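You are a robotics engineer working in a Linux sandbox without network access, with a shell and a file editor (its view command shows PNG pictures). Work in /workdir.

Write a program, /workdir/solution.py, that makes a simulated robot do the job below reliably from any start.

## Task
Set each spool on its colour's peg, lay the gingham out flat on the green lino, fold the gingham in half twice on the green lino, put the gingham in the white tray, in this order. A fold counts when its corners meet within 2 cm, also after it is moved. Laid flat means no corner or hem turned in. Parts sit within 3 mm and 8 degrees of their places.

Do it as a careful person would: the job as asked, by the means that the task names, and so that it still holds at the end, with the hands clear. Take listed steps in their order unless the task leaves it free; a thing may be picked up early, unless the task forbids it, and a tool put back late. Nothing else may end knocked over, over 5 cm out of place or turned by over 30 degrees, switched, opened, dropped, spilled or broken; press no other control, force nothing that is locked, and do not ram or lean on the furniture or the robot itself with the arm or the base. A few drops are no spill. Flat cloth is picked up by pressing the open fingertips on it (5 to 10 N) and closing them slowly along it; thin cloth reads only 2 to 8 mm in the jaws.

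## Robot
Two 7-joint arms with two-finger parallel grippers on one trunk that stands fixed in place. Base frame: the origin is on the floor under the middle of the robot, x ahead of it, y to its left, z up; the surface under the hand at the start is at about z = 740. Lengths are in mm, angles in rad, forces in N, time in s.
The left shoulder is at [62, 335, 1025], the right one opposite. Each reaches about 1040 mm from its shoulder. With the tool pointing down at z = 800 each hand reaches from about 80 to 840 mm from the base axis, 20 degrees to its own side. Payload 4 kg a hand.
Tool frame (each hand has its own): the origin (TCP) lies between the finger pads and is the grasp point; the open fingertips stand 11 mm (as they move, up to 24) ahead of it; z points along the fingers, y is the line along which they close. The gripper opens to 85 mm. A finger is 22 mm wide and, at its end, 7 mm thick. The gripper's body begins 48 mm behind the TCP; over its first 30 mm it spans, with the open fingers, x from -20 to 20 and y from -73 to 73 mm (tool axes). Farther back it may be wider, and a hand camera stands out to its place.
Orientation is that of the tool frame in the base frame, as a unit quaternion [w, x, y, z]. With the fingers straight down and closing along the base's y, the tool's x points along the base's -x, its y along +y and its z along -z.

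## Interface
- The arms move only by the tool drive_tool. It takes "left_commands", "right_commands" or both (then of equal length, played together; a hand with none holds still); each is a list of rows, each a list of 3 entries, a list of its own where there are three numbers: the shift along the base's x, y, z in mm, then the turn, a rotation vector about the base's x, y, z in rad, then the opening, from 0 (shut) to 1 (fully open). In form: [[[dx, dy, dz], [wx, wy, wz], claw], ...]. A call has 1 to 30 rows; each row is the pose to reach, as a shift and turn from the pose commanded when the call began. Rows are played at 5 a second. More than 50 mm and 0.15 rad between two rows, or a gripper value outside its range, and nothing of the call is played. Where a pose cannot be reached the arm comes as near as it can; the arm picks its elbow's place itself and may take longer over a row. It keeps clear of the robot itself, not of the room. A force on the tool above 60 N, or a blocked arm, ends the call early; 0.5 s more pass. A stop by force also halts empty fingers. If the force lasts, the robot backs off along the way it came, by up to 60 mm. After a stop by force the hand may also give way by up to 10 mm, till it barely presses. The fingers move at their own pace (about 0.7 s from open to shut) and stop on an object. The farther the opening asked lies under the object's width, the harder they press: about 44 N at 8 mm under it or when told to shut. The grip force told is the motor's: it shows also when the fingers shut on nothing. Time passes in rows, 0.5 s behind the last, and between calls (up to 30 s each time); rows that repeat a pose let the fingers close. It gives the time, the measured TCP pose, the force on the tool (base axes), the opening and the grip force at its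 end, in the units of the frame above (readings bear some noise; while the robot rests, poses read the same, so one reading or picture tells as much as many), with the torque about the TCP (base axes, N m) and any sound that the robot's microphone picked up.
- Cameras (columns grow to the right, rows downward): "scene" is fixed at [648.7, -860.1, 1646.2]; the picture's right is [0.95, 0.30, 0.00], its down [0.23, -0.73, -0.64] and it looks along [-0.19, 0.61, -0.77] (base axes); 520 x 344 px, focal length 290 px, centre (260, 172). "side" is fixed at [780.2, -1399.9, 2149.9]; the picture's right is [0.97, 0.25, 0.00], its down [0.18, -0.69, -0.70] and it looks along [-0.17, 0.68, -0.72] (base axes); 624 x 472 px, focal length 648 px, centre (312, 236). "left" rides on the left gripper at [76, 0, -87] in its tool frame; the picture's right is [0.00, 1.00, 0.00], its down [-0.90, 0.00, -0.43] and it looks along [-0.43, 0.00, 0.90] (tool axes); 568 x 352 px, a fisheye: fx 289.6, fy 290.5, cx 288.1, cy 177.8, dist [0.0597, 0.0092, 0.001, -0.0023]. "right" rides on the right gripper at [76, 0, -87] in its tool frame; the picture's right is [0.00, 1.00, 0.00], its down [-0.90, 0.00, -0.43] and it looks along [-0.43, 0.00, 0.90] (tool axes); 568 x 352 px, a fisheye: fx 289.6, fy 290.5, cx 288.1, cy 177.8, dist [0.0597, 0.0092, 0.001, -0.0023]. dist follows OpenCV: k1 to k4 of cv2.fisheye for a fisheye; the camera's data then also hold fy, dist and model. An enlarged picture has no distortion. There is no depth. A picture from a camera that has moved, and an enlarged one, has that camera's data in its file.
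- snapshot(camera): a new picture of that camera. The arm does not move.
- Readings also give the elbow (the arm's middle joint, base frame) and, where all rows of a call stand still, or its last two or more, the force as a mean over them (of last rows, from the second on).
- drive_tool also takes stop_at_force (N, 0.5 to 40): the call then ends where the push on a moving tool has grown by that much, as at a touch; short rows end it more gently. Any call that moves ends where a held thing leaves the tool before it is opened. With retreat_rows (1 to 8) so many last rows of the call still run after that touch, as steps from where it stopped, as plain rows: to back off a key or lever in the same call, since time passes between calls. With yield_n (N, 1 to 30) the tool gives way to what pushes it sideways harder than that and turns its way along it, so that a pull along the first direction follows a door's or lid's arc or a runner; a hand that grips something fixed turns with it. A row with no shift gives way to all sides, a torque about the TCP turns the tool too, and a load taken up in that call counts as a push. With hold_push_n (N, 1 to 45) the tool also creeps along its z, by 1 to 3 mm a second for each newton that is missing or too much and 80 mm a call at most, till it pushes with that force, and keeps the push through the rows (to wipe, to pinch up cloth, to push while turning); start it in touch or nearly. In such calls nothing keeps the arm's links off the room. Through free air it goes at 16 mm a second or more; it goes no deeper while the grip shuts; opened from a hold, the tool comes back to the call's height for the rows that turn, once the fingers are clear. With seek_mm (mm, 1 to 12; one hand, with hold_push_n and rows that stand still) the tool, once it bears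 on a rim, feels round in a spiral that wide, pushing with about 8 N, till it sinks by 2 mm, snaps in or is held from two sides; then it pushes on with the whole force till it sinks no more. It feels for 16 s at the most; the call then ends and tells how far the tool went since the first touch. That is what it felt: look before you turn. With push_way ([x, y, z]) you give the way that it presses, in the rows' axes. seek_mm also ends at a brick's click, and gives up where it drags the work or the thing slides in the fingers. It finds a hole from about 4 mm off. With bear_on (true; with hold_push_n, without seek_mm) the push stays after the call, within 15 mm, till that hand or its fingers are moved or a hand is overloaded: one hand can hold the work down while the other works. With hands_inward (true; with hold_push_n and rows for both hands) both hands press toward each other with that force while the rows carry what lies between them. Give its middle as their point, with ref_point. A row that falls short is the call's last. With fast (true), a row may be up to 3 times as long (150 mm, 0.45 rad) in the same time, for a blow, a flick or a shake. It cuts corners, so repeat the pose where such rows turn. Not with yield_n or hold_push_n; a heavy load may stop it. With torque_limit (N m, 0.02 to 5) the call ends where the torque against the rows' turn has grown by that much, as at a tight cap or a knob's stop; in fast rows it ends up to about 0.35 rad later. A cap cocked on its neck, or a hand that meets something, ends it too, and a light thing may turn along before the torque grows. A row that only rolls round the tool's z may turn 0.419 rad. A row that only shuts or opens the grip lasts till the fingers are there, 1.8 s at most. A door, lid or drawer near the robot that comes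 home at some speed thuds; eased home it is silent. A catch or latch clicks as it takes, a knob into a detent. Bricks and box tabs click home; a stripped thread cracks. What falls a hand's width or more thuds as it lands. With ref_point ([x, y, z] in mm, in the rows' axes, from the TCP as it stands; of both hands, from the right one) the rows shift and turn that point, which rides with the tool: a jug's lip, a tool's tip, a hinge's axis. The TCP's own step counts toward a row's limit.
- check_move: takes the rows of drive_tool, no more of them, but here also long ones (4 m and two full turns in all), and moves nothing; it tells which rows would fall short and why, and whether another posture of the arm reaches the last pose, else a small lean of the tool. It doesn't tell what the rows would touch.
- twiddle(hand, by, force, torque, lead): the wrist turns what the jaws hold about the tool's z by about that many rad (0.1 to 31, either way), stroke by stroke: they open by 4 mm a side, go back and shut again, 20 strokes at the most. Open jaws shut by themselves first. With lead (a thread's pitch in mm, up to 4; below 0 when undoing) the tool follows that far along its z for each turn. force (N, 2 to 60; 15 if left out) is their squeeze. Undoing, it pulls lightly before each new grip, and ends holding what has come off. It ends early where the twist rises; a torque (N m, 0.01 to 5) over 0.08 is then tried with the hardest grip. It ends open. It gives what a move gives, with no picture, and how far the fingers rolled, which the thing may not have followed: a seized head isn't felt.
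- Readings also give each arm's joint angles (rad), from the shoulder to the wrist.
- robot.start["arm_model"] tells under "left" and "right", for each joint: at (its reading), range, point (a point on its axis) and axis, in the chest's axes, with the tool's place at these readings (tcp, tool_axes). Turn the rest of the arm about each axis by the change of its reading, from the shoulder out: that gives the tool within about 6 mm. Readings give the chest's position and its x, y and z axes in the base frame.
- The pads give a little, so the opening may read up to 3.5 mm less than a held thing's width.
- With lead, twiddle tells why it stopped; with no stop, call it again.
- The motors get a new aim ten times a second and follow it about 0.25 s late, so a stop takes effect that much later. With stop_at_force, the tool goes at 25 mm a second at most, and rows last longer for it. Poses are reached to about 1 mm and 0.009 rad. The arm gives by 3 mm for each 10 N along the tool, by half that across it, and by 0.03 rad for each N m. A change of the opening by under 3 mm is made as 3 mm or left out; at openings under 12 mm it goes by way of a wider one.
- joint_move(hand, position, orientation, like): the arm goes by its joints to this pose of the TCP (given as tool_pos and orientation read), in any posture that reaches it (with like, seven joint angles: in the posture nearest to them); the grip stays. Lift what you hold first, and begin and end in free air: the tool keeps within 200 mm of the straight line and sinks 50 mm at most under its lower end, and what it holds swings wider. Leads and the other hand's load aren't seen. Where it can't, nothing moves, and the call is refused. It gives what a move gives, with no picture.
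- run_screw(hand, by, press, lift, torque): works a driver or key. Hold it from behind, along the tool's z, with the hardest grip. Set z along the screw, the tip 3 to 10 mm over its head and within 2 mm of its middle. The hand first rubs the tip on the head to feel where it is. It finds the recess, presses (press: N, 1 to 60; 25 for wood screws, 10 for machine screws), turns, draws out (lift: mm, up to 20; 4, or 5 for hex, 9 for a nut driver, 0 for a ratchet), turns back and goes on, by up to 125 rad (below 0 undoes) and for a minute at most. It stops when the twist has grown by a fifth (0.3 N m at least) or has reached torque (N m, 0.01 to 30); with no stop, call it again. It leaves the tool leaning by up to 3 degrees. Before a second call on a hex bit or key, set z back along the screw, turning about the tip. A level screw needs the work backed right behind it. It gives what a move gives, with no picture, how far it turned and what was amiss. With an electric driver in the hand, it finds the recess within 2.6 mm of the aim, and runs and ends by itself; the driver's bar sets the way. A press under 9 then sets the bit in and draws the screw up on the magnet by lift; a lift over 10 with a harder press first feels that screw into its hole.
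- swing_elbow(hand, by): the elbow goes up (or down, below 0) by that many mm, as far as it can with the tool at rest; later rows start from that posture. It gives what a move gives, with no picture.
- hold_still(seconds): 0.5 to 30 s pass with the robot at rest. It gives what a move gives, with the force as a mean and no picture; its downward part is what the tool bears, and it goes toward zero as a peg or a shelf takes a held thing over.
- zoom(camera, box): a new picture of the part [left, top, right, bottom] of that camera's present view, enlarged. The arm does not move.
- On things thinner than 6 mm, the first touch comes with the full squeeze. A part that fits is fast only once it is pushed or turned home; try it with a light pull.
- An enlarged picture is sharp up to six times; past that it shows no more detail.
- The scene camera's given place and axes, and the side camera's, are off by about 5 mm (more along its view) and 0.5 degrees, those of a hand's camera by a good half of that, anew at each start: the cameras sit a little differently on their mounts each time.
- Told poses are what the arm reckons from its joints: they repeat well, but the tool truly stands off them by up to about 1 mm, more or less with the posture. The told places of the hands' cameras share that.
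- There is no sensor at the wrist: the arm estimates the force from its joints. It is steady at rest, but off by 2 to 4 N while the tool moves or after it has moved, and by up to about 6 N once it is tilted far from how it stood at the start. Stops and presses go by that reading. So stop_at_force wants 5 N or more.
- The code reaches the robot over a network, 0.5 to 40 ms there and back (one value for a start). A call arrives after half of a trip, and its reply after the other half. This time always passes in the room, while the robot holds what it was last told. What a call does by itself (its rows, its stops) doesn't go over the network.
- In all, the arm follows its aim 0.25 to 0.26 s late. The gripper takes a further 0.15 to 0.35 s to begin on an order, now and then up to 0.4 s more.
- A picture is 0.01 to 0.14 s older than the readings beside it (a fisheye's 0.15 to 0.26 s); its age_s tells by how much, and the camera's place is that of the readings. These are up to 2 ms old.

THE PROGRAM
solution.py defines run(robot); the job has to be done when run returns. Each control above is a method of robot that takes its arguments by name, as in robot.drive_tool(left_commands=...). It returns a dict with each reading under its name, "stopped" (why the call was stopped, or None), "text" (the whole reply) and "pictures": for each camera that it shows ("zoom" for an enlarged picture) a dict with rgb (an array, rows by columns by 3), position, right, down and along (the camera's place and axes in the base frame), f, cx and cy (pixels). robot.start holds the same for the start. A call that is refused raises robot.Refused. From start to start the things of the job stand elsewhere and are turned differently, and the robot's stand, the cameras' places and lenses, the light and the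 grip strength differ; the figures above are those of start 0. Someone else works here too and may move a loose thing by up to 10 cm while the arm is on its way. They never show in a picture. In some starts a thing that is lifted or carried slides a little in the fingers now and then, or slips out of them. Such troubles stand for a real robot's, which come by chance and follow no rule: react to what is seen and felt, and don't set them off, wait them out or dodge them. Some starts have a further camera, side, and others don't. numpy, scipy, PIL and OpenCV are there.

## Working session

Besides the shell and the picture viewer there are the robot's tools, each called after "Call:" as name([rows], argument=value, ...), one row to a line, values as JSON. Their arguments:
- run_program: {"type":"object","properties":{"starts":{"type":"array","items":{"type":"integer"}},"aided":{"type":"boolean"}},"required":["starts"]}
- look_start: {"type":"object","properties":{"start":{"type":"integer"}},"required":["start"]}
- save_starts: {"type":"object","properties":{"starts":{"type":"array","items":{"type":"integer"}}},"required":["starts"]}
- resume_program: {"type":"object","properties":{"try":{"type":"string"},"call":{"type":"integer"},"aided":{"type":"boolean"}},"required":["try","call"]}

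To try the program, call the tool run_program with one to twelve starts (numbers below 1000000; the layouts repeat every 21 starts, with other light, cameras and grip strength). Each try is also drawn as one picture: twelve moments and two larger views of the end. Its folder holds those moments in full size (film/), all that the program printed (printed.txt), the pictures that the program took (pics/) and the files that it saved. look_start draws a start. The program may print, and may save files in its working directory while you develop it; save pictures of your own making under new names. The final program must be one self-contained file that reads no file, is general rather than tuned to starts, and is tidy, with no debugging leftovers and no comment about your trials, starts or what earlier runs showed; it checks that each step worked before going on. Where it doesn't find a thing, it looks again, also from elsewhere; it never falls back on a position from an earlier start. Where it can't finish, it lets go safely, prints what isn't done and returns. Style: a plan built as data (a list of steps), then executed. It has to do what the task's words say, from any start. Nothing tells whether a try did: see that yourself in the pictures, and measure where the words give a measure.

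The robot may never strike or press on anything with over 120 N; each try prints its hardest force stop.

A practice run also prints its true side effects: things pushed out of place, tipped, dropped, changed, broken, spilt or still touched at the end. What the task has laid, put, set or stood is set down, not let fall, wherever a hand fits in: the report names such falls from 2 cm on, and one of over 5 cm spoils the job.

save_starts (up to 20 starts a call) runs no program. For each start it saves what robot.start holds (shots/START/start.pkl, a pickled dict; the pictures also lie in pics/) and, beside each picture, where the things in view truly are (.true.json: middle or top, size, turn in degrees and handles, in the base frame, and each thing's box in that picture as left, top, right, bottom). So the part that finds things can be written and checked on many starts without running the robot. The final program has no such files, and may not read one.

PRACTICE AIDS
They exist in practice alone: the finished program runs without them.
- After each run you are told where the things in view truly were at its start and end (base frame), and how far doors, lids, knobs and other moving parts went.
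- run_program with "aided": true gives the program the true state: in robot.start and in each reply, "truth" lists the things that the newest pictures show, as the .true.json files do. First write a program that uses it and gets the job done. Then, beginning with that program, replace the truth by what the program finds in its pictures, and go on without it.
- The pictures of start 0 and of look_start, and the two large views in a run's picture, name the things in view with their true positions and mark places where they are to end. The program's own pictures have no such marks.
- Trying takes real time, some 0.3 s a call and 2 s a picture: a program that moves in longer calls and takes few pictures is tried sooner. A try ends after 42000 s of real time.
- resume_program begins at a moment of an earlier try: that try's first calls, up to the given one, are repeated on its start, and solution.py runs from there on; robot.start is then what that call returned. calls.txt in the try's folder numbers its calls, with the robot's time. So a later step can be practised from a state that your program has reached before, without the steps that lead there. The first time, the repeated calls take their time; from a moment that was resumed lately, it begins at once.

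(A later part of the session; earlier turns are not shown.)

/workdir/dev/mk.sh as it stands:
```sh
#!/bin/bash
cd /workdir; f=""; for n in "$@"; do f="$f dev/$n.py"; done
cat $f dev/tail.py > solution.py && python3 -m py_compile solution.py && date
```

```bash
cd /workdir && ls dev | head -100 && wc -l dev/*.py | tail -40 && cat dev/all.sh
```

```text
all.sh
base.py
bench.py
cal.py
cal2.py
cal3.py
cast.py
clog.py
cloth.py
cloth_v1.py
cloth_v2.py
cloth_v3.py
cs.py
ctx.sh
curl.py
dbg.py
e1.py
e10.py
e11.py
e12.py
e13.py
e14.py
e15.py
e16.py
e17.py
e18.py
e19.py
e2.py
e20.py
e21.py
e23.py
e24.py
e25.py
e26.py
e27.py
e28.py
e29.py
e3.py
e30.py
e31.py
e32.py
e33.py
e34.py
e35.py
e36.py
e37.py
e38.py
e39.py
e4.py
e40.py
e41.py
e42.py
e43.py
e44.py
e45.py
e46.py
e47.py
e48.py
e49.py
e5.py
e50.py
e51.py
e52.py
e53.py
e54.py
e55.py
e56.py
e57.py
e58.py
e59.py
e6.py
e60.py
e61.py
e62.py
e63.py
e64.py
e65.py
e66.py
e67.py
e7.py
e8.py
e9.py
ears.py
ed.py
fine.py
fk.py
fold.py
fold_v1.py
fold_v2.py
fold_v3.py
fold_v4.py
fold_v5.py
fold_v6.py
full.py
h.py
held.py
lay.py
log.py
mk.sh
mont.py
    83 dev/fold_v1.py
   171 dev/fold_v2.py
   194 dev/fold_v3.py
   183 dev/fold_v4.py
   188 dev/fold_v5.py
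   183 dev/fold_v6.py
    22 dev/full.py
    24 dev/h.py
    12 dev/held.py
    14 dev/lay.py
    31 dev/log.py
    19 dev/mont.py
   185 dev/motion.py
     1 dev/noS.py
     6 dev/pj.py
    44 dev/plan.py
     6 dev/pp.py
    19 dev/rough.py
   307 dev/see.py
   122 dev/seecloth.py
    61 dev/seecloth_v1.py
    15 dev/seq.py
   267 dev/spools.py
    24 dev/sum.py
    18 dev/t1.py
     6 dev/t2.py
    20 dev/t3.py
    17 dev/t4.py
     8 dev/t5.py
     6 dev/t6.py
     9 dev/t7.py
    10 dev/tail.py
     9 dev/towsim.py
    68 dev/tray.py
    15 dev/varpics.py
    20 dev/w.py
    21 dev/x.py
    37 dev/y.py
     9 dev/z.py
  5873 total
#!/bin/bash
/workdir/dev/mk.sh motion see seecloth bench spools tray cloth fold plan log clog x full "$@"
```

```bash
cd /workdir && cat dev/fold.py && cat dev/e67.py
```

```text
# ---------------------------------------------------------------- folding

Hold = collections.namedtuple("Hold", "roll lean depth width")
Fold = collections.namedtuple("Fold", "line holds push tilt")
FIRST_FOLD = Fold(np.pi / 2, {"left": Hold(0.0, 0.0, -1, 44), "right": Hold(np.pi, 0.0, -1, 44)}, PINCH_PUSH, 0.0)
SECOND_FOLD = Fold(np.pi, {"left": Hold(0.0, 0.4, 14, 44), "right": Hold(0.0, 0.0, 20, 36)}, 15.0, 1.15)
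FOLD_STROKE, HELD_AHEAD, SLANT, LAST_TILT = 20.0, 12.0, 0.5, 0.7
TOW_WIDTH, TOW_DEPTH, TOW_TILT = 32.0, 4.0, 0.17
TRAILER, STEER = 152.0, 0.62


def edge_pose(hold, hand, xy, line):
    """The pose that leans inward, with the outer corners of the fingertips just over the cloth, well inside its edge."""
    inward = -side_of(hand) * toward(line)
    pose = Pose(at(xy + hold.depth * inward, TABLE + 9), line + hold.roll, hold.lean * inward, hold.width)
    return pose.shifted(11 * at(np.cos(hold.lean) * inward, np.sin(hold.lean)) - tip_ahead(hold.width) * pose.axes[:, 2])


def held_point(pose):
    return pose.p + HELD_AHEAD * pose.axes[:, 2]


def tilted(pose, vector):
    """The pose, turned about its TCP by this rotation vector."""
    yaw, lean = split_axes(rotation(vector) @ pose.axes)
    return pose.but(yaw=pose.yaw + wrap(yaw - pose.yaw), lean=lean)


def tow_path(hitch, facing, goal, way):
    """The places and headings of a towed cloth's front that bring it to the goal, heading about that way."""
    path = []
    while (goal - hitch) @ way > 1 and len(path) < 60:
        axle = hitch - TRAILER * toward(facing)
        aim = goal + ((axle - goal) @ way + 110) * way
        steer = np.clip(3 * wrap(heading(aim - axle) - facing), -STEER, STEER)
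        step = min(15.0, (goal - hitch) @ way + 1)
        hitch, facing = hitch + step * toward(facing + steer), facing + step * np.sin(steer) / TRAILER
        path.append((hitch, facing, (goal - hitch) @ way))
    return path


class Folder:
    """Folds the cloth by lifting its middle line and laying it down to one side, and tows it into the tray."""

    def __init__(self, cloth, tray):
        self.cloth, self.tray, self.bench, self.arms = cloth, tray, cloth.bench, cloth.arms
        self.spine_way = self.depth = self.breadth = None

    def take_middle(self, fold):
        """Pinches both ends of the stripe's edge that runs through the middle of the cloth."""
        cloth, bench = self.cloth, self.bench
        ends = dict(zip(HANDS, cloth.sheet.edge_middles(toward(fold.line))[::2]))
        span = ends["left"] - ends["right"]
        line, way = fold.line + wrap(heading(span) - fold.line), across(unit(span))
        self.depth, self.breadth = cloth.sheet.extent(way).mean() / 2, cloth.sheet.extent(span).mean()
        wave = 1j * np.sign(stripes(cloth.view, ends["right"], way, unit(span), norm(span) - 4).imag)
        over = {hand: edge_pose(fold.holds[hand], hand, ends[hand], line).shifted(50 * UP).but(width=FULL_OPENING) for hand in HANDS}
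        bench.park("left")
        for hand in reversed(HANDS):
            bench.swing_to(hand, reachable(hand, over[hand].shifted(at(45 * side_of(hand) * unit(span), 130))))
        bench.move({hand: [over[hand]] for hand in HANDS})
        for hand in HANDS:
            inward = -side_of(hand) * unit(span)
            place = ends[hand] + max(fold.holds[hand].depth - 4, 0) * inward
            view = Map([bench.picture(hand, FINGERTIPS)], TABLE + 2, place, 60, 0.5)
            top(view)  # dev
            seen = stripes(view, place, way, inward, 4 + CHECK)
            print("  middle off", round(np.angle(seen / wave) / (2 * np.pi) * CHECK, 1), round(abs(seen), 3))  # dev
            ends[hand] = ends[hand] + np.angle(seen / wave) / (2 * np.pi) * CHECK * way
            ends[hand] = ends[hand] + DY.get(hand, 0) * way  # dev
        cloth.pinch({hand: edge_pose(fold.holds[hand], hand, ends[hand], line) for hand in HANDS}, fold.push)

    def lay_over(self, fold, end, line, drag):
        """Lifts the cloth till both halves hang and lays it down, so that the fold comes to lie at the end, along that line."""
        arms, move = self.arms, self.cloth.move_abreast
        left, right = (held_point(arms.pose(hand))[:2] for hand in HANDS)
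        middle, gap, turn = (left + right) / 2, norm(left - right) + 1, wrap(heading(left - right) - line)
        self.spine_way = way = across(toward(line))

        def stage(xy, height, angle=line, tilt=fold.tilt):
            poses = {}
            for hand, hold in fold.holds.items():
                outward = side_of(hand) * toward(angle)
                place = at(xy + gap / 2 * outward, TABLE + height)
                pose = Pose(place + HELD_AHEAD * UP, angle + hold.roll, -hold.lean * outward, 0)
                pose = reachable(hand, tilted(pose, at(-tilt * toward(angle), 0)))
                poses[hand] = off_shoulder(hand, pose.shifted(place - held_point(pose)))
            return poses

        start = end - drag * way
        move([stage(middle, height, line + turn, 0) for height in (110, self.depth + 25)] +
             [stage(middle + t * (start - middle), self.depth + 25, line + (1 - t) * turn, t * t * fold.tilt)
              for t in (0.25, 0.5, 0.75, 1)], step=30)
        arms.rest(1.0)
        state(f"hang {uv(way)}"); glance(self.bench, start)  # dev
        self.cloth.check_hold(HANDS)
        short = 0 if fold.tilt else FOLD_STROKE - 5
        tilt = min(fold.tilt, LAST_TILT)
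        move([stage(start, self.depth), stage(end - 0.65 * drag * way, self.depth - 33)] +
             [stage(end - back * way, height, tilt=tilt) for back, height in ((60, 38), (35, 23), (short, 20))], step=25)
        state(f"laid {miss()} {uv(way)}")  # dev
        if fold.tilt:
            arms.move({hand: [arms.pose(hand).but(width=20).shifted(6 * at(-np.cos(tilt) * way, np.sin(tilt)))] * 2
                       for hand in HANDS})
        else:
            arms.grip({hand: 34 for hand in HANDS})
            self.cloth.press(HANDS, 3)
            self.cloth.bear({hand: [arms.pose(hand).shifted(at(FOLD_STROKE * way, 0))] for hand in HANDS}, 3)
        arms.move({hand: [arms.pose(hand).shifted(at((8 + 25 * tilt) * way, rise)) for rise in (20, 60)] for hand in HANDS}, step=15)
        state(f"left {miss()}")  # dev
        return end - self.depth / 2 * way

    def check_fold(self, outline):
        """Layers that do not lie on each other make the outline larger than half the cloth."""
        self.cloth.sheet = sheet = Sheet(outline)
        deeper, broader = sheet.extent(self.spine_way) - self.depth, sheet.extent(across(self.spine_way)) - self.breadth
        state(f"FOLD deeper {deeper} broader {broader} flaw {sheet.flaw:.1f} miss {miss()}")  # dev
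        if abs(deeper).max() > 14 or abs(broader).max() > 18 or sheet.flaw > 15:
            raise Trouble("the corners do not meet")

    def fold_once(self):
        """Lifts the cloth by the middles of its side hems and lays it down toward the robot."""
        cloth = self.cloth
        end = np.array([max(340, cloth.near_end + 35), cloth.place[1]])
        self.take_middle(FIRST_FOLD)
        self.check_fold(cloth.inspect(self.lay_over(FIRST_FOLD, end, FIRST_FOLD.line, min(350, cloth.far_end - end[0])))[0])

    def fold_twice(self):
        """Lifts the strip by the middles of its long edges and lays it down slantwise before the tray."""
        cloth, tray, line = self.cloth, self.tray, np.pi / 2 + SLANT
        y = cloth.strip[0] + 150
        x = tray.middle[0] + (y - 130 - tray.middle[1]) * tray.way[0] / tray.way[1] - 15
        end = np.array([np.clip(x, cloth.near_end + 75, cloth.far_end - 320), y])
        self.take_middle(SECOND_FOLD)
        near = self.lay_over(SECOND_FOLD, end, line, min(320, (cloth.far_end - 45 - end[0]) / np.cos(SLANT)))
        self.bench.go_home()
        self.check_fold(self.find_square(near))

    def find_square(self, near):
        """The outline of the folded cloth that lies about there, on the lino or in the tray."""
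        tray = self.tray
        self.bench.park("left")
        view = Map([self.bench.look("right", near, 400, box=WIDE)], TABLE + 6, near, 230)
        in_tray, at_tray = (view.box(tray.middle, tray.way, half, half) for half in (TRAY_INSIDE, TRAY_HALF + 22))
        white = np.percentile(view.saturation[in_tray & view.seen], 25) if (in_tray & view.seen).any() else 0
        cloth = view.gingham((self.bench.table.at(self.cloth.wood, view.xy) > 0.5) & ~in_tray)
        cloth &= ~at_tray | (view.saturation > white + 0.11)
        outlines = view.outlines(view.grown(view.grown(view.grown(view.grown(cloth, -2), 10), -20), 12))
        top(view)  # dev
        if not outlines or area(outlines[0]) < 100 ** 2:
            raise Trouble("the folded gingham is not where it was")
        return view.outlines(view.filled(hull(view.xy[cloth & view.grown(view.filled(outlines[0]), 5)])))[0]

    def tow(self):
        """Takes the folded cloth by the middle of its second fold and draws it over the rim into the tray."""
        hand, arms, tray = "right", self.arms, self.tray
        front, rear = self.cloth.sheet.edge_middles(self.spine_way)[::2]
        facing, hitch = heading(front - rear), front - TOW_DEPTH * unit(front - rear)
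        path = tow_path(hitch, facing, tray.middle + (self.depth / 2 - 10) * tray.way, tray.way)
        if not path:
            raise Trouble("the gingham lies askew on the tray")
        roll = min(np.pi / 2 * np.arange(-5, 6, 2), key=lambda r: max(abs(f + r - mid_yaw(hand, p)) for p, f, _ in path))
        way = toward(facing)
        pose = over_table(hitch + 22 * TOW_TILT * way, facing + roll, TOW_WIDTH).but(lean=-TOW_TILT * way).shifted(8 * UP)
        if self.cloth.gather({hand: pose}, creep=at(-0.42 * TOW_WIDTH * way, 0)):
            peek(self.bench, [hand]); state(f"hitched {miss()}")  # dev
            arms.go(hand, *[Pose(at(p, TABLE + min(np.interp(left, [0, 25, 70], [34, 50, 74]), 54 + 3 * i)), f + roll, width=0)
                            for i, (p, f, left) in enumerate(path)])
        end = arms.pose(hand)
        self.spine_way = toward(end.yaw - roll)
        arms.grip({hand: 34})
        arms.go(hand, *[arms.pose(hand).shifted(at(8 * self.spine_way, rise)) for rise in (25, 70)], step=20)
        return end.p[:2] - self.depth / 2 * self.spine_way

    def put_away(self):
        near = self.cloth.sheet.middle
        for _ in range(5):
            self.tray.find()
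            outline = self.find_square(near)
            self.check_fold(outline)
            state(f"TRAY over {self.tray.overhang(outline):.0f}")  # dev
            if self.tray.overhang(outline) < 0:
                return
            near = self.tow()
        raise Trouble("the gingham is not inside the tray")
def run(robot):
    global GL; GL=()
    B=begin(robot,3000); l,r,p=KNOWN[os.getcwd().split('start')[-1]]; B.offsets={'left':np.array(l),'right':np.array(r)}
    A=B.arms; A.rest(); C=Cloth(B,None,None)
    P=dict(s=14,w=62,push=5,drag=110,slant=.5); P.update(VAR.get(RUN,{})); print(P)
    v=C.view=Map(B.look_with_both([np.array([420.,-47+115*side_of(h)]) for h in HANDS],470),TABLE+2,(420,-47),330)
    o=v.outlines(v.gingham(v.xy[...,0]<305))[0]; cs=find_corners(v,o); state('strip')
    K={h:min(cs,key=lambda c:norm(c.xy-xy)).xy for h,xy in (('left',(325,130)),('right',(510,130)))}; print(K)
    line=np.pi+wrap(heading(K['left']-K['right'])-np.pi); roll={'left':-np.pi/4,'right':np.pi/4}
    poses={h:over_table(K[h]-P['s']*toward(line-np.pi/2+side_of(h)*np.pi/4),line+roll[h],P['w']) for h in HANDS}
    B.park('left')
    for h in reversed(HANDS): B.swing_to(h,reachable(h,poses[h].shifted(at(45*side_of(h)*toward(line),170))))
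    B.travel_both(poses); peek(B); C.press(poses,P['push'])
    C.bear({h:[A.pose(h).but(width=0)] for h in poses},P['push']); C.rise(poses,28); state('pinched'); print(A.last['left_joint angles'],A.last['right_joint angles'])
    mid=(poses['left'].p+poses['right'].p)[:2]/2; gap=norm(poses['left'].p-poses['right'].p)-2
    final=np.pi/2+P['slant']; f=toward(P['slant']); spine=np.array([400.,-110]); hem=spine+180*f
    def stage(xy,z,angle=final,lean=.15):
        o={}
        for h in HANDS:
            out=side_of(h)*toward(angle); tip=at(xy+gap/2*out,TABLE+z)
            q=reachable(h,Pose(tip+18*UP,angle+roll[h],-lean*out,0)); o[h]=off_shoulder(h,q.but(p=tip-18*q.axes[:,2]))
        return o
    start=hem+P['drag']*f; back=toward(line+np.pi/2)
    C.move_abreast([stage(mid+40*back,130,line),stage(mid+130*back,270,line),stage(mid+190*back,385,line)]+[stage(mid+190*back+t*(start-mid-190*back),385,line+t*(final-line)) for t in (.25,.5,.75,1)],step=35)
    A.rest(1); state('hang'); GL=('side',); glance(B,start,260)
    C.move_abreast([stage(start,368),stage(start-100*f,330),stage(spine-100*f,140)],step=25); state('trailed'); glance(B,spine,260)
    C.move_abreast([stage(spine-10*f,160),stage(hem-85*f,115)],step=25); state('over')
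    pic=B.picture('right',WIDE); top(Map([pic],TABLE+3,hem,170)); TRUTH['call']+=1
    T=TC(); low=T[T[:,2]<790,:2]; k=low.mean(0); print('low',low,k)
    aim=k+gap/2*toward(final)+2*toward(final)-6*f
    C.move_abreast([stage(aim-40*f,55),stage(aim-8*f,22,lean=0),stage(aim,12,lean=0)],step=15); state(f'laid {miss()}')
    A.grip({h:30 for h in HANDS}); A.move({h:[A.pose(h).shifted([0,0,z]) for z in (15,60)] for h in HANDS},step=15); state(f'FOLD {miss()}')
    B.go_home(); top(Map([B.look('right',spine+90*f,330,box=WIDE)],TABLE+5,spine+90*f,150,.5))
VAR={}
```

View /workdir/view/m.png

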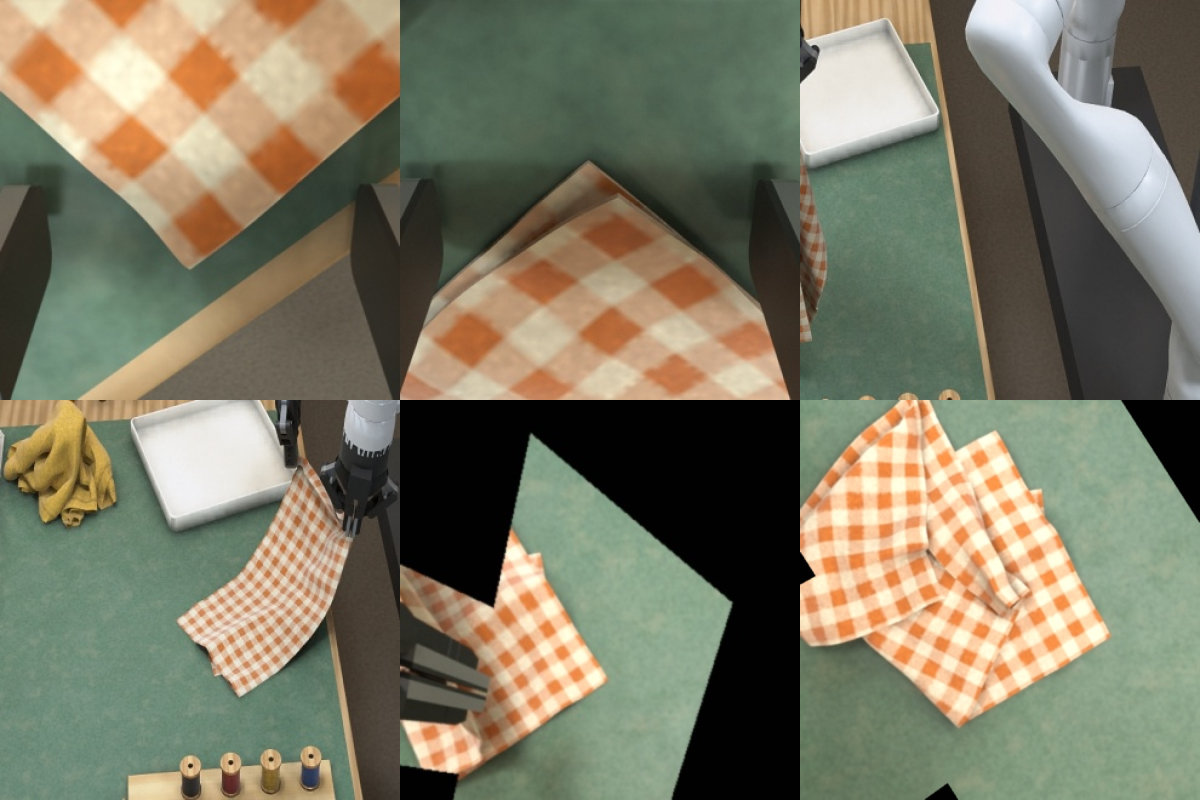

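```bash
cd /workdir && cat dev/cloth.py
```

```text
# ---------------------------------------------------------------- the cloth

PINCH_WIDTH, PINCH_PUSH = 40.0, 6.0
SIDE_WIDTH, SIDE_HOLD = 35.0, 30.5
LANDING = ((44, 0.4), (33, 0.4), (24, 0.4), (14, 0.24), (5, 0.0))
GOOD_CORNER = 0.15
MOST_LAYS = 40
FACING_YAWS = {"left": np.pi / 2, "right": 3 * np.pi / 2}


def yaw_along(hand, way):
    """The yaw at which the fingers close along this way, so that it points to the other hand at a yaw of pi."""
    return np.pi + wrap(heading(way) + side_of(hand) * np.pi / 2)


def over_table(xy, yaw, width=PINCH_WIDTH):
    return Pose(at(xy, TABLE + tip_ahead(width) + 7), yaw, width=width)


def hem_pose(hand, hem, abreast=False):
    """The pose just over the cloth in which the fingers close along the hem; abreast, with the camera over the cloth."""
    if abreast:
        return over_table(hem.xy + 12 * hem.inward + (SIDE_HOLD - FROM_SIDE) * hem.along,
                          easy_yaw(hand, hem.xy, heading(-hem.inward), 2 * np.pi), SIDE_WIDTH)
    return over_table(hem.xy + FROM_HEM * hem.inward, yaw_along(hand, hem.along))


def arms_apart(poses):
    """How far each hand is from the other arm, seen from above."""
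    return min(np.linalg.norm(np.linspace(SHOULDER[hand], poses[hand].p, 40)[:, :2] - poses[other(hand)].p[:2], axis=1).min()
               for hand in HANDS)


class Cloth:
    """Lays the gingham out flat."""

    def __init__(self, bench, spools, tray):
        self.bench, self.arms, self.spools, self.tray = bench, bench.arms, spools, tray
        self.place = self.strip = self.near_end = self.far_end = self.wood = self.levels = self.view = self.sheet = None
        self.last_way = 1

    def choose_place(self):
        """Looks the table over and finds the widest strip of free lino."""
        self.bench.survey()
        view, lino = self.bench.table, self.bench.lino
        cloth = view.gingham()
        bare = view.grown(view.grown(view.lino | view.grown(cloth, 12), 12), -12)
        ys, x = view.xy[:, 0, 1], 510.0
        blocked = ys[np.any(~bare & (abs(view.xy[..., 0] - x) < SIDE / 2), 1)]
        room = abs(ys[:, None] - blocked).min(1) - SIDE / 2
        y = ys[np.argmax(np.minimum(room, 50) - 0.1 * abs(ys))]
        self.place, self.strip = np.array([x, y]), (blocked[blocked < y].max(), blocked[blocked > y].min())
        ahead = ~bare & (abs(view.xy[..., 1] - y) < SIDE / 2 - 20) & (view.xy[..., 0] > x + SIDE / 2)
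        self.near_end, self.far_end = view.xy[lino, 0].min(), np.min(view.xy[ahead, 0] - 30, initial=780)
        if self.wood is None:
            self.wood = view.grown(view.grown(~view.lino & ~view.grown(cloth, 20), -3), 4)
        board = view.box(self.spools.board, self.spools.way, 170, 95)
        self.levels = {TABLE + 35: view.distance(view.grown(view.grown(self.wood & ~board, -6), 4)),
                       STAND_TOP + SPOOL_LENGTH + 2: view.distance(view.box(self.spools.stand, self.spools.way, 152, 32))}
        print(stamp(), "place", self.place, self.strip, self.near_end, self.far_end)  # dev

    def make_room(self):
        """Slides the tray a little way off if the cloth would hardly fit beside it."""
        self.choose_place()
        self.tray.find()
        lacking = SIDE + 85 - (self.strip[1] - self.strip[0])
        if lacking > 15 and not self.tray.slid:
            self.tray.slide(min(lacking, TRAY_PLAY))
            self.tray.find()
            self.wood = None
            self.choose_place()
        print(stamp(), "tray", self.tray.middle, np.degrees(heading(self.tray.way)), TRUTH.get("white tray"))  # dev

    def read(self, pictures, middle, half=330):
        self.view = view = Map(pictures, TABLE + 2, middle, half)
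        outlines = view.outlines(view.gingham(self.bench.table.at(self.wood, view.xy) > 0.5))
        if not outlines or area(outlines[0]) < (np.min(half) / 3.5) ** 2:
            raise Trouble("the gingham is not in sight")
        corners = find_corners(view, outlines[0])
        show(view, outlines[0], corners)  # dev
        return outlines[0], corners

    def inspect(self, middle):
        """The outline and corners of the cloth that lies about there, seen with both hands."""
        return self.read(self.bench.look_with_both([middle + [0, 115 * side_of(h)] for h in HANDS], 470), middle)

    def find(self):
        """The outline and corners of the cloth, wherever on the table it lies."""
        with contextlib.suppress(Trouble):
            outline, corners = self.inspect(self.place)
            if abs(outline - self.place).max() < 300:
                return outline, corners
        self.choose_place()
        return self.read(self.bench.overview, (540, -85), np.array([400, 640]))

    def can_pinch(self, hand, pose):
        return in_reach(hand, pose, 20) and abs(pose.yaw - mid_yaw(hand, pose.p)) < 2.6 \
            and clearance(self.bench.table, self.levels, pose) > 0

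    def bear(self, paths, push):
        """Takes the hands through these poses while they press down."""
        self.arms.move(paths, step=8, hold_push_n=push, push_way=[0, 0, -1])

    def press(self, hands, push):
        self.bear({hand: [self.arms.pose(hand).shifted(-4 * UP)] * 4 for hand in hands}, push)

    def gather(self, poses, push=PINCH_PUSH, creep=None):
        """Presses the open fingertips on the cloth, shuts them, moving by creep meanwhile, and lifts a little."""
        arms = self.arms
        self.bench.travel_both(poses)
        self.press(poses, push)
        if creep is not None:
            self.bear({hand: [arms.pose(hand).but(width=pose.width * (1 - t)).shifted(t * creep) for t in np.linspace(0, 1, 7)[1:]]
                       for hand, pose in poses.items()}, push)
        self.bear({hand: [arms.pose(hand).but(width=0)] for hand in poses}, push)
        self.rise(poses, 28)
        state("pinched")  # dev
        return self.holds(poses)

    def put_back(self, poses):
        """Lowers what the fingers have gathered and draws it flat again by opening them."""
        self.arms.move({hand: [pose.but(width=0)] for hand, pose in poses.items()}, step=15)
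        self.press(poses, PINCH_PUSH)
        self.bear({hand: [self.arms.pose(hand).but(width=pose.width + 2)] for hand, pose in poses.items()}, PINCH_PUSH)
        self.rise(poses, 20)

    def pinch(self, poses, push=PINCH_PUSH):
        if not self.gather(poses, push):
            self.put_back(poses)
            raise Trouble("the fingers missed the cloth")

    def rise(self, hands, by):
        self.arms.move({hand: [self.arms.pose(hand).shifted(by * UP)] for hand in hands}, step=28)

    def holds(self, hands):
        return all(self.arms.opening(hand) > 0.9 for hand in hands)

    def check_hold(self, hands):
        if not self.holds(hands):
            raise Trouble("the cloth is not in the fingers")

    def take_hems(self, hems):
        """Looks at each hand's place on a hem from close by and pinches it."""
        abreast = len(hems) > 1
        self.bench.travel_both({hand: eye_pose(hand, hem.xy, 240, hem_pose(hand, hem, True).yaw if abreast else None)
                                for hand, hem in hems.items()})
        poses = {}
        for hand, hem in hems.items():
            found = [h for c in self.read([self.bench.picture(hand)], hem.xy, 130)[1] for h in c.hems
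                     if norm(h.xy - hem.xy) < 25 and min(h.along @ hem.along, h.inward @ hem.inward) > 0.7]
            view = self.view
            if not found and view.at(view.warmth, hem.xy + FROM_HEM * hem.inward) < 0.11:
                raise Trouble("a corner is no longer where it was seen")
            poses[hand] = hem_pose(hand, min(found or [hem], key=lambda h: norm(h.xy - hem.xy)), abreast)
        self.pinch(poses)

    def release(self, hands):
        self.arms.grip({hand: PINCH_WIDTH for hand in hands})
        self.rise(hands, 55)
        state("released")  # dev

    def let_go(self):
        """Lays down on the lino whatever the hands still hold, opens them and lifts them clear."""
        arms = self.arms
        holders = [hand for hand in HANDS if arms.asked[hand] == 0 and self.holds([hand])]
        for hand in HANDS:
            if hand not in holders[:1]:
                arms.grip({hand: 50})
                self.bench.lift_clear(hand)
        for hand in holders[:1]:
            with contextlib.suppress(Trouble):
                self.trail(hand)
            arms.grip({hand: 50})
        self.bench.go_home()

    def lane(self, hand):
        return self.place + [-200, -130 * side_of(hand)], self.place + [165, 25 + 180 * side_of(hand)]

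    def trail(self, hand):
        """Lifts the held cloth till it hangs free and lays it out behind the hand."""
        self.bench.park(other(hand))
        first, last = self.lane(hand)
        now, yaw = self.arms.pose(hand), yaw_along(hand, first - last)
        lift = [now.but(p=at(now.p, TABLE + 200)), Pose(at((now.p[:2] + self.place) / 2, TABLE + 450), now.yaw, width=0),
                Pose(at(first, TABLE + 470), yaw, width=0)]
        self.bench.go(hand, *[reachable(hand, pose) for pose in lift], step=35)
        self.arms.rest(1.0)
        lay = [Pose(at(first + t * (last - first), TABLE + z), yaw, width=0) for t, z in ((0.35, 300), (0.7, 130), (1, 60))]
        self.bench.go(hand, *[reachable(hand, pose) for pose in lay], step=28)
        state("trailed")  # dev
        self.check_hold([hand])

    def shake_out(self, outline):
        """Takes the heap by its top and draws it out, so that a corner trails behind."""
        view, middle = self.view, centroid(outline)
        inside = view.xy[view.grown(view.filled(outline), -15)][::23]
        options = ((hand, reachable(hand, over_table(xy, mid_yaw(hand, xy), 50)))
                   for xy in sorted(inside, key=lambda xy: norm(xy - middle))
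                   for hand in sorted(HANDS, key=lambda h: norm(xy - SHOULDER[h][:2])))
        hand, pose = next((option for option in options if self.can_pinch(*option)), (None, None))
        if not hand:
            raise Trouble("the gingham is out of reach")
        self.bench.park(other(hand))
        self.bench.travel(hand, pose.shifted((20 if area(outline) < 0.35 * SIDE ** 2 else 6) * UP))
        self.arms.grip({hand: 0})
        state("heap")  # dev
        if self.arms.opening(hand) < 1:
            self.arms.grip({hand: pose.width})
            self.pinch({hand: pose})
        return hand

    def abreast(self, middle, z, gap, yaws=None, turn=np.pi / 2):
        """Poses of the shut hands that far apart on a level line."""
        poses = {hand: Pose(at(middle + side_of(hand) * gap / 2 * toward(turn), TABLE + z),
                            yaws[hand] if yaws else np.pi, width=0) for hand in HANDS}
        return {hand: reachable(hand, within_reach(hand, pose)) for hand, pose in poses.items()}

    def move_abreast(self, stages, **options):
        self.bench.move({hand: [stage[hand] for stage in stages] for hand in HANDS}, **options)

    def gap(self):
        return norm(self.arms.pose("left").p - self.arms.pose("right").p)

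    def hang(self, goal, height, yaws=None):
        """Lifts the cloth by both hands and brings them side by side over the goal."""
        now = {hand: self.arms.pose(hand) for hand in HANDS}
        line, middle = now["left"].p - now["right"].p, (now["left"].p + now["right"].p)[:2] / 2
        turn = wrap(np.pi / 2 - heading(line))
        self.move_abreast([self.abreast(middle + t * (goal - middle), z * height, norm(line[:2]) - 4,
                                        {h: now[h].yaw + t * ((yaws[h] if yaws else np.pi) - now[h].yaw) for h in HANDS},
                                        heading(line) + t * turn)
                           for t, z in ((0, 0.33), (0.2, 0.66), (0.5, 0.95), (0.75, 1), (1, 1))], step=35)

    def draw_taut(self, middle, height, most, yaws=None):
        """Draws the hands apart till the cloth between them is taut; tells how far apart they are then."""
        for _ in range(4):
            goal = self.abreast(middle, height, max(self.gap(), most), yaws)
            free = self.arms.move({hand: [goal[hand]] for hand in HANDS}, stop_at_force=7)
            pull = (self.arms.force("right") - self.arms.force("left"))[1] / 2
            print("  stretch", round(self.gap()), round(pull, 1))  # dev
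            if free or pull > 2.5:
                break
        state("taut")  # dev
        self.check_hold(HANDS)
        return self.gap() - (0 if free else 7)

    def spread(self):
        """Hangs the cloth between the hands and lays it down behind them; tells how far apart they are."""
        end = self.place[0] + SIDE / 2 - 18
        start = np.array([end - 467, self.place[1]])
        self.hang(start, 385)
        gap = self.draw_taut(start, 385, 440)
        aside = max(gap - SIDE, 0) / 2
        self.move_abreast([self.abreast(start + [x, y], z, gap) for x, y, z in
                           ((0, 0, 368), (100, 0, 316), (422, aside, 64), (467, aside, 59))], step=25)
        state("laid")  # dev
        return gap

    def lay_by_sides(self, hems):
        """Hangs the cloth by two opposite hems, lays it down behind the hands and strokes the held pleat flat."""
        arms, way = self.arms, -np.sign(hems["left"].along[0])
        yaws = FACING_YAWS
        end = self.place + [way * (SIDE / 2 - 62), 0]
        start = np.array([np.clip(end[0] - way * 440, 215, self.far_end), end[1]])
        self.take_hems(hems)
        self.hang(start, 355, yaws)
        gap = self.draw_taut(start, 355, max(self.gap() + 6, SIDE - 28), yaws)

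        def stage(xy, tips, tilt=0.0):
            poses = self.abreast(xy, tips + tip_ahead(0), gap, yaws)
            return {hand: pose.but(lean=[way * tilt, 0]).shifted(tip_ahead(0) * np.array([-way * np.sin(tilt), 0, np.cos(tilt) - 1]))
                    if tilt else pose for hand, pose in poses.items()}

        landing = [stage(end, tips, tilt) for tips, tilt in LANDING]
        self.move_abreast([stage(start, 314), stage(start + [way * 105, 0], 276), stage(end - [way * 40, 0], 50),
                           landing[0]], step=25)
        self.move_abreast(landing[1:], step=10)
        state("lowered")  # dev
        self.press(HANDS, PINCH_PUSH)
        self.bear({hand: [arms.pose(hand).but(width=SIDE_WIDTH + 4)] for hand in HANDS}, PINCH_PUSH)
        self.bear({hand: [arms.pose(hand).shifted([way * 25, 0, 0])] for hand in HANDS}, 4)
        self.rise(HANDS, 55)
        self.last_way = way
        state("smoothed")  # dev

    def next_corner(self, holder, aim, adjacent):
        """Takes, with the free hand, the best corner of the cloth that trails behind the holder."""
        free, held = other(holder), self.arms.pose(holder)
        yaw = yaw_along(free, held.p[:2] - aim)
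        options = []
        for corner in self.read([self.bench.look(free, aim, 430, yaw + np.pi / 2, WIDE)], aim, 300)[1]:
            distance = norm(corner.xy - held.p[:2])
            for hem in corner.hems:
                pose = hem_pose(free, hem)
                if self.can_pinch(free, pose) and arms_apart({free: pose, holder: held}) > 165:
                    merit = min(corner.quality, 0.45) + (235 < distance < 345) * (0.5 if adjacent else 0.2 * (corner.quality > 0.15))
                    options.append((merit + distance / 4000 + 0.02 * hem.along @ unit(held.p[:2] - hem.xy), corner, hem))
        if not options:
            raise Trouble("no second corner is free")
        _, corner, hem = max(options, key=lambda option: option[0])
        print("  next", corner.xy, round(corner.quality, 2), round(norm(corner.xy - held.p[:2])))  # dev
        self.take_hems({free: hem})

    def open_out(self, holder, by_corner):
        """Opens the held cloth out, taking corner after corner with the free hand till two of them share a hem."""
        spread = False
        for _ in range(5):
            if not spread:
                self.trail(holder)
            aim = self.place + [-40, 0] if spread else np.mean(self.lane(holder), 0) + [-50, -45 * side_of(holder)]
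            self.next_corner(holder, aim, spread)
            spread, by_corner = by_corner, True
            if spread and self.spread() < 350:
                break
            self.release([holder])
            holder = other(holder)
        self.release([hand for hand in HANDS if self.arms.asked[hand] == 0])

    def best_pair(self, outline, corners):
        """Places on two opposite hems, near the ends of the hem between them, that the hands can take together; or None."""
        pairs, open_share = [], area(outline) / SIDE ** 2
        for left, right in itertools.permutations(corners, 2):
            line, front = left.xy - right.xy, (left.hem_toward(right.xy), right.hem_toward(left.xy))
            hems = {hand: corner.hems[corner.hems[0] is hem] for hand, corner, hem in zip(HANDS, (left, right), front)}
            shared = min(-front[0].along @ unit(line), front[1].along @ unit(line), front[0].inward @ front[1].inward) > 0.85
            square = min(-side_of(hand) * hem.inward @ unit(line) for hand, hem in hems.items()) > 0.7
            quality = min(left.quality, right.quality)
            if shared and square and 270 < norm(line) < SIDE + 25 and unit(line)[1] > 0.6 and (quality > 0.2 or open_share > 0.65) \
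                    and all(self.can_pinch(hand, hem_pose(hand, hem, True)) for hand, hem in hems.items()):
                pairs.append((quality + min(norm(line), SIDE) / 200 + 0.3 * self.last_way * front[0].inward[0], hems))
        return max(pairs, key=lambda pair: pair[0])[1] if pairs else None

    def lay_flat(self):
        """Lays the cloth down by a hem again and again; where that gains nothing, opens it out anew from a corner."""
        self.last_way, widest, idle = 1, 0, 0
        for attempt in range(MOST_LAYS):
            self.bench.untwist()
            outline, corners = self.find()
            self.sheet = Sheet(outline)
            print("  sheet", self.sheet.sides, round(self.sheet.flaw, 1), round(self.sheet.area / SIDE ** 2, 3))  # dev
            if self.sheet.is_flat():
                return
            idle = 0 if self.sheet.area > 1.015 * widest else idle + 1
            widest = max(widest, self.sheet.area)
            pair = self.best_pair(outline, corners) if idle < (2 if widest < 0.9 * SIDE ** 2 else 5) else None
            singles = [(hand, hem) for c in corners if c.quality > GOOD_CORNER for hem in c.hems
                       for hand in sorted(HANDS, key=lambda h: -side_of(h) * (c.xy - self.place)[1])
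                       if self.can_pinch(hand, hem_pose(hand, hem))]
            try:
                if pair:
                    self.lay_by_sides(pair)
                    continue
                self.last_way, widest = 1, 0
                if singles:
                    hand, hem = singles[attempt % len(singles) if idle else 0]
                    self.bench.park(other(hand))
                    self.take_hems({hand: hem})
                    self.open_out(hand, True)
                else:
                    self.open_out(self.shake_out(outline), False)
            except Trouble as trouble:
                print(f"gingham: {trouble}; looking again")
                self.let_go()
        raise Trouble("the gingham does not lie flat")
```

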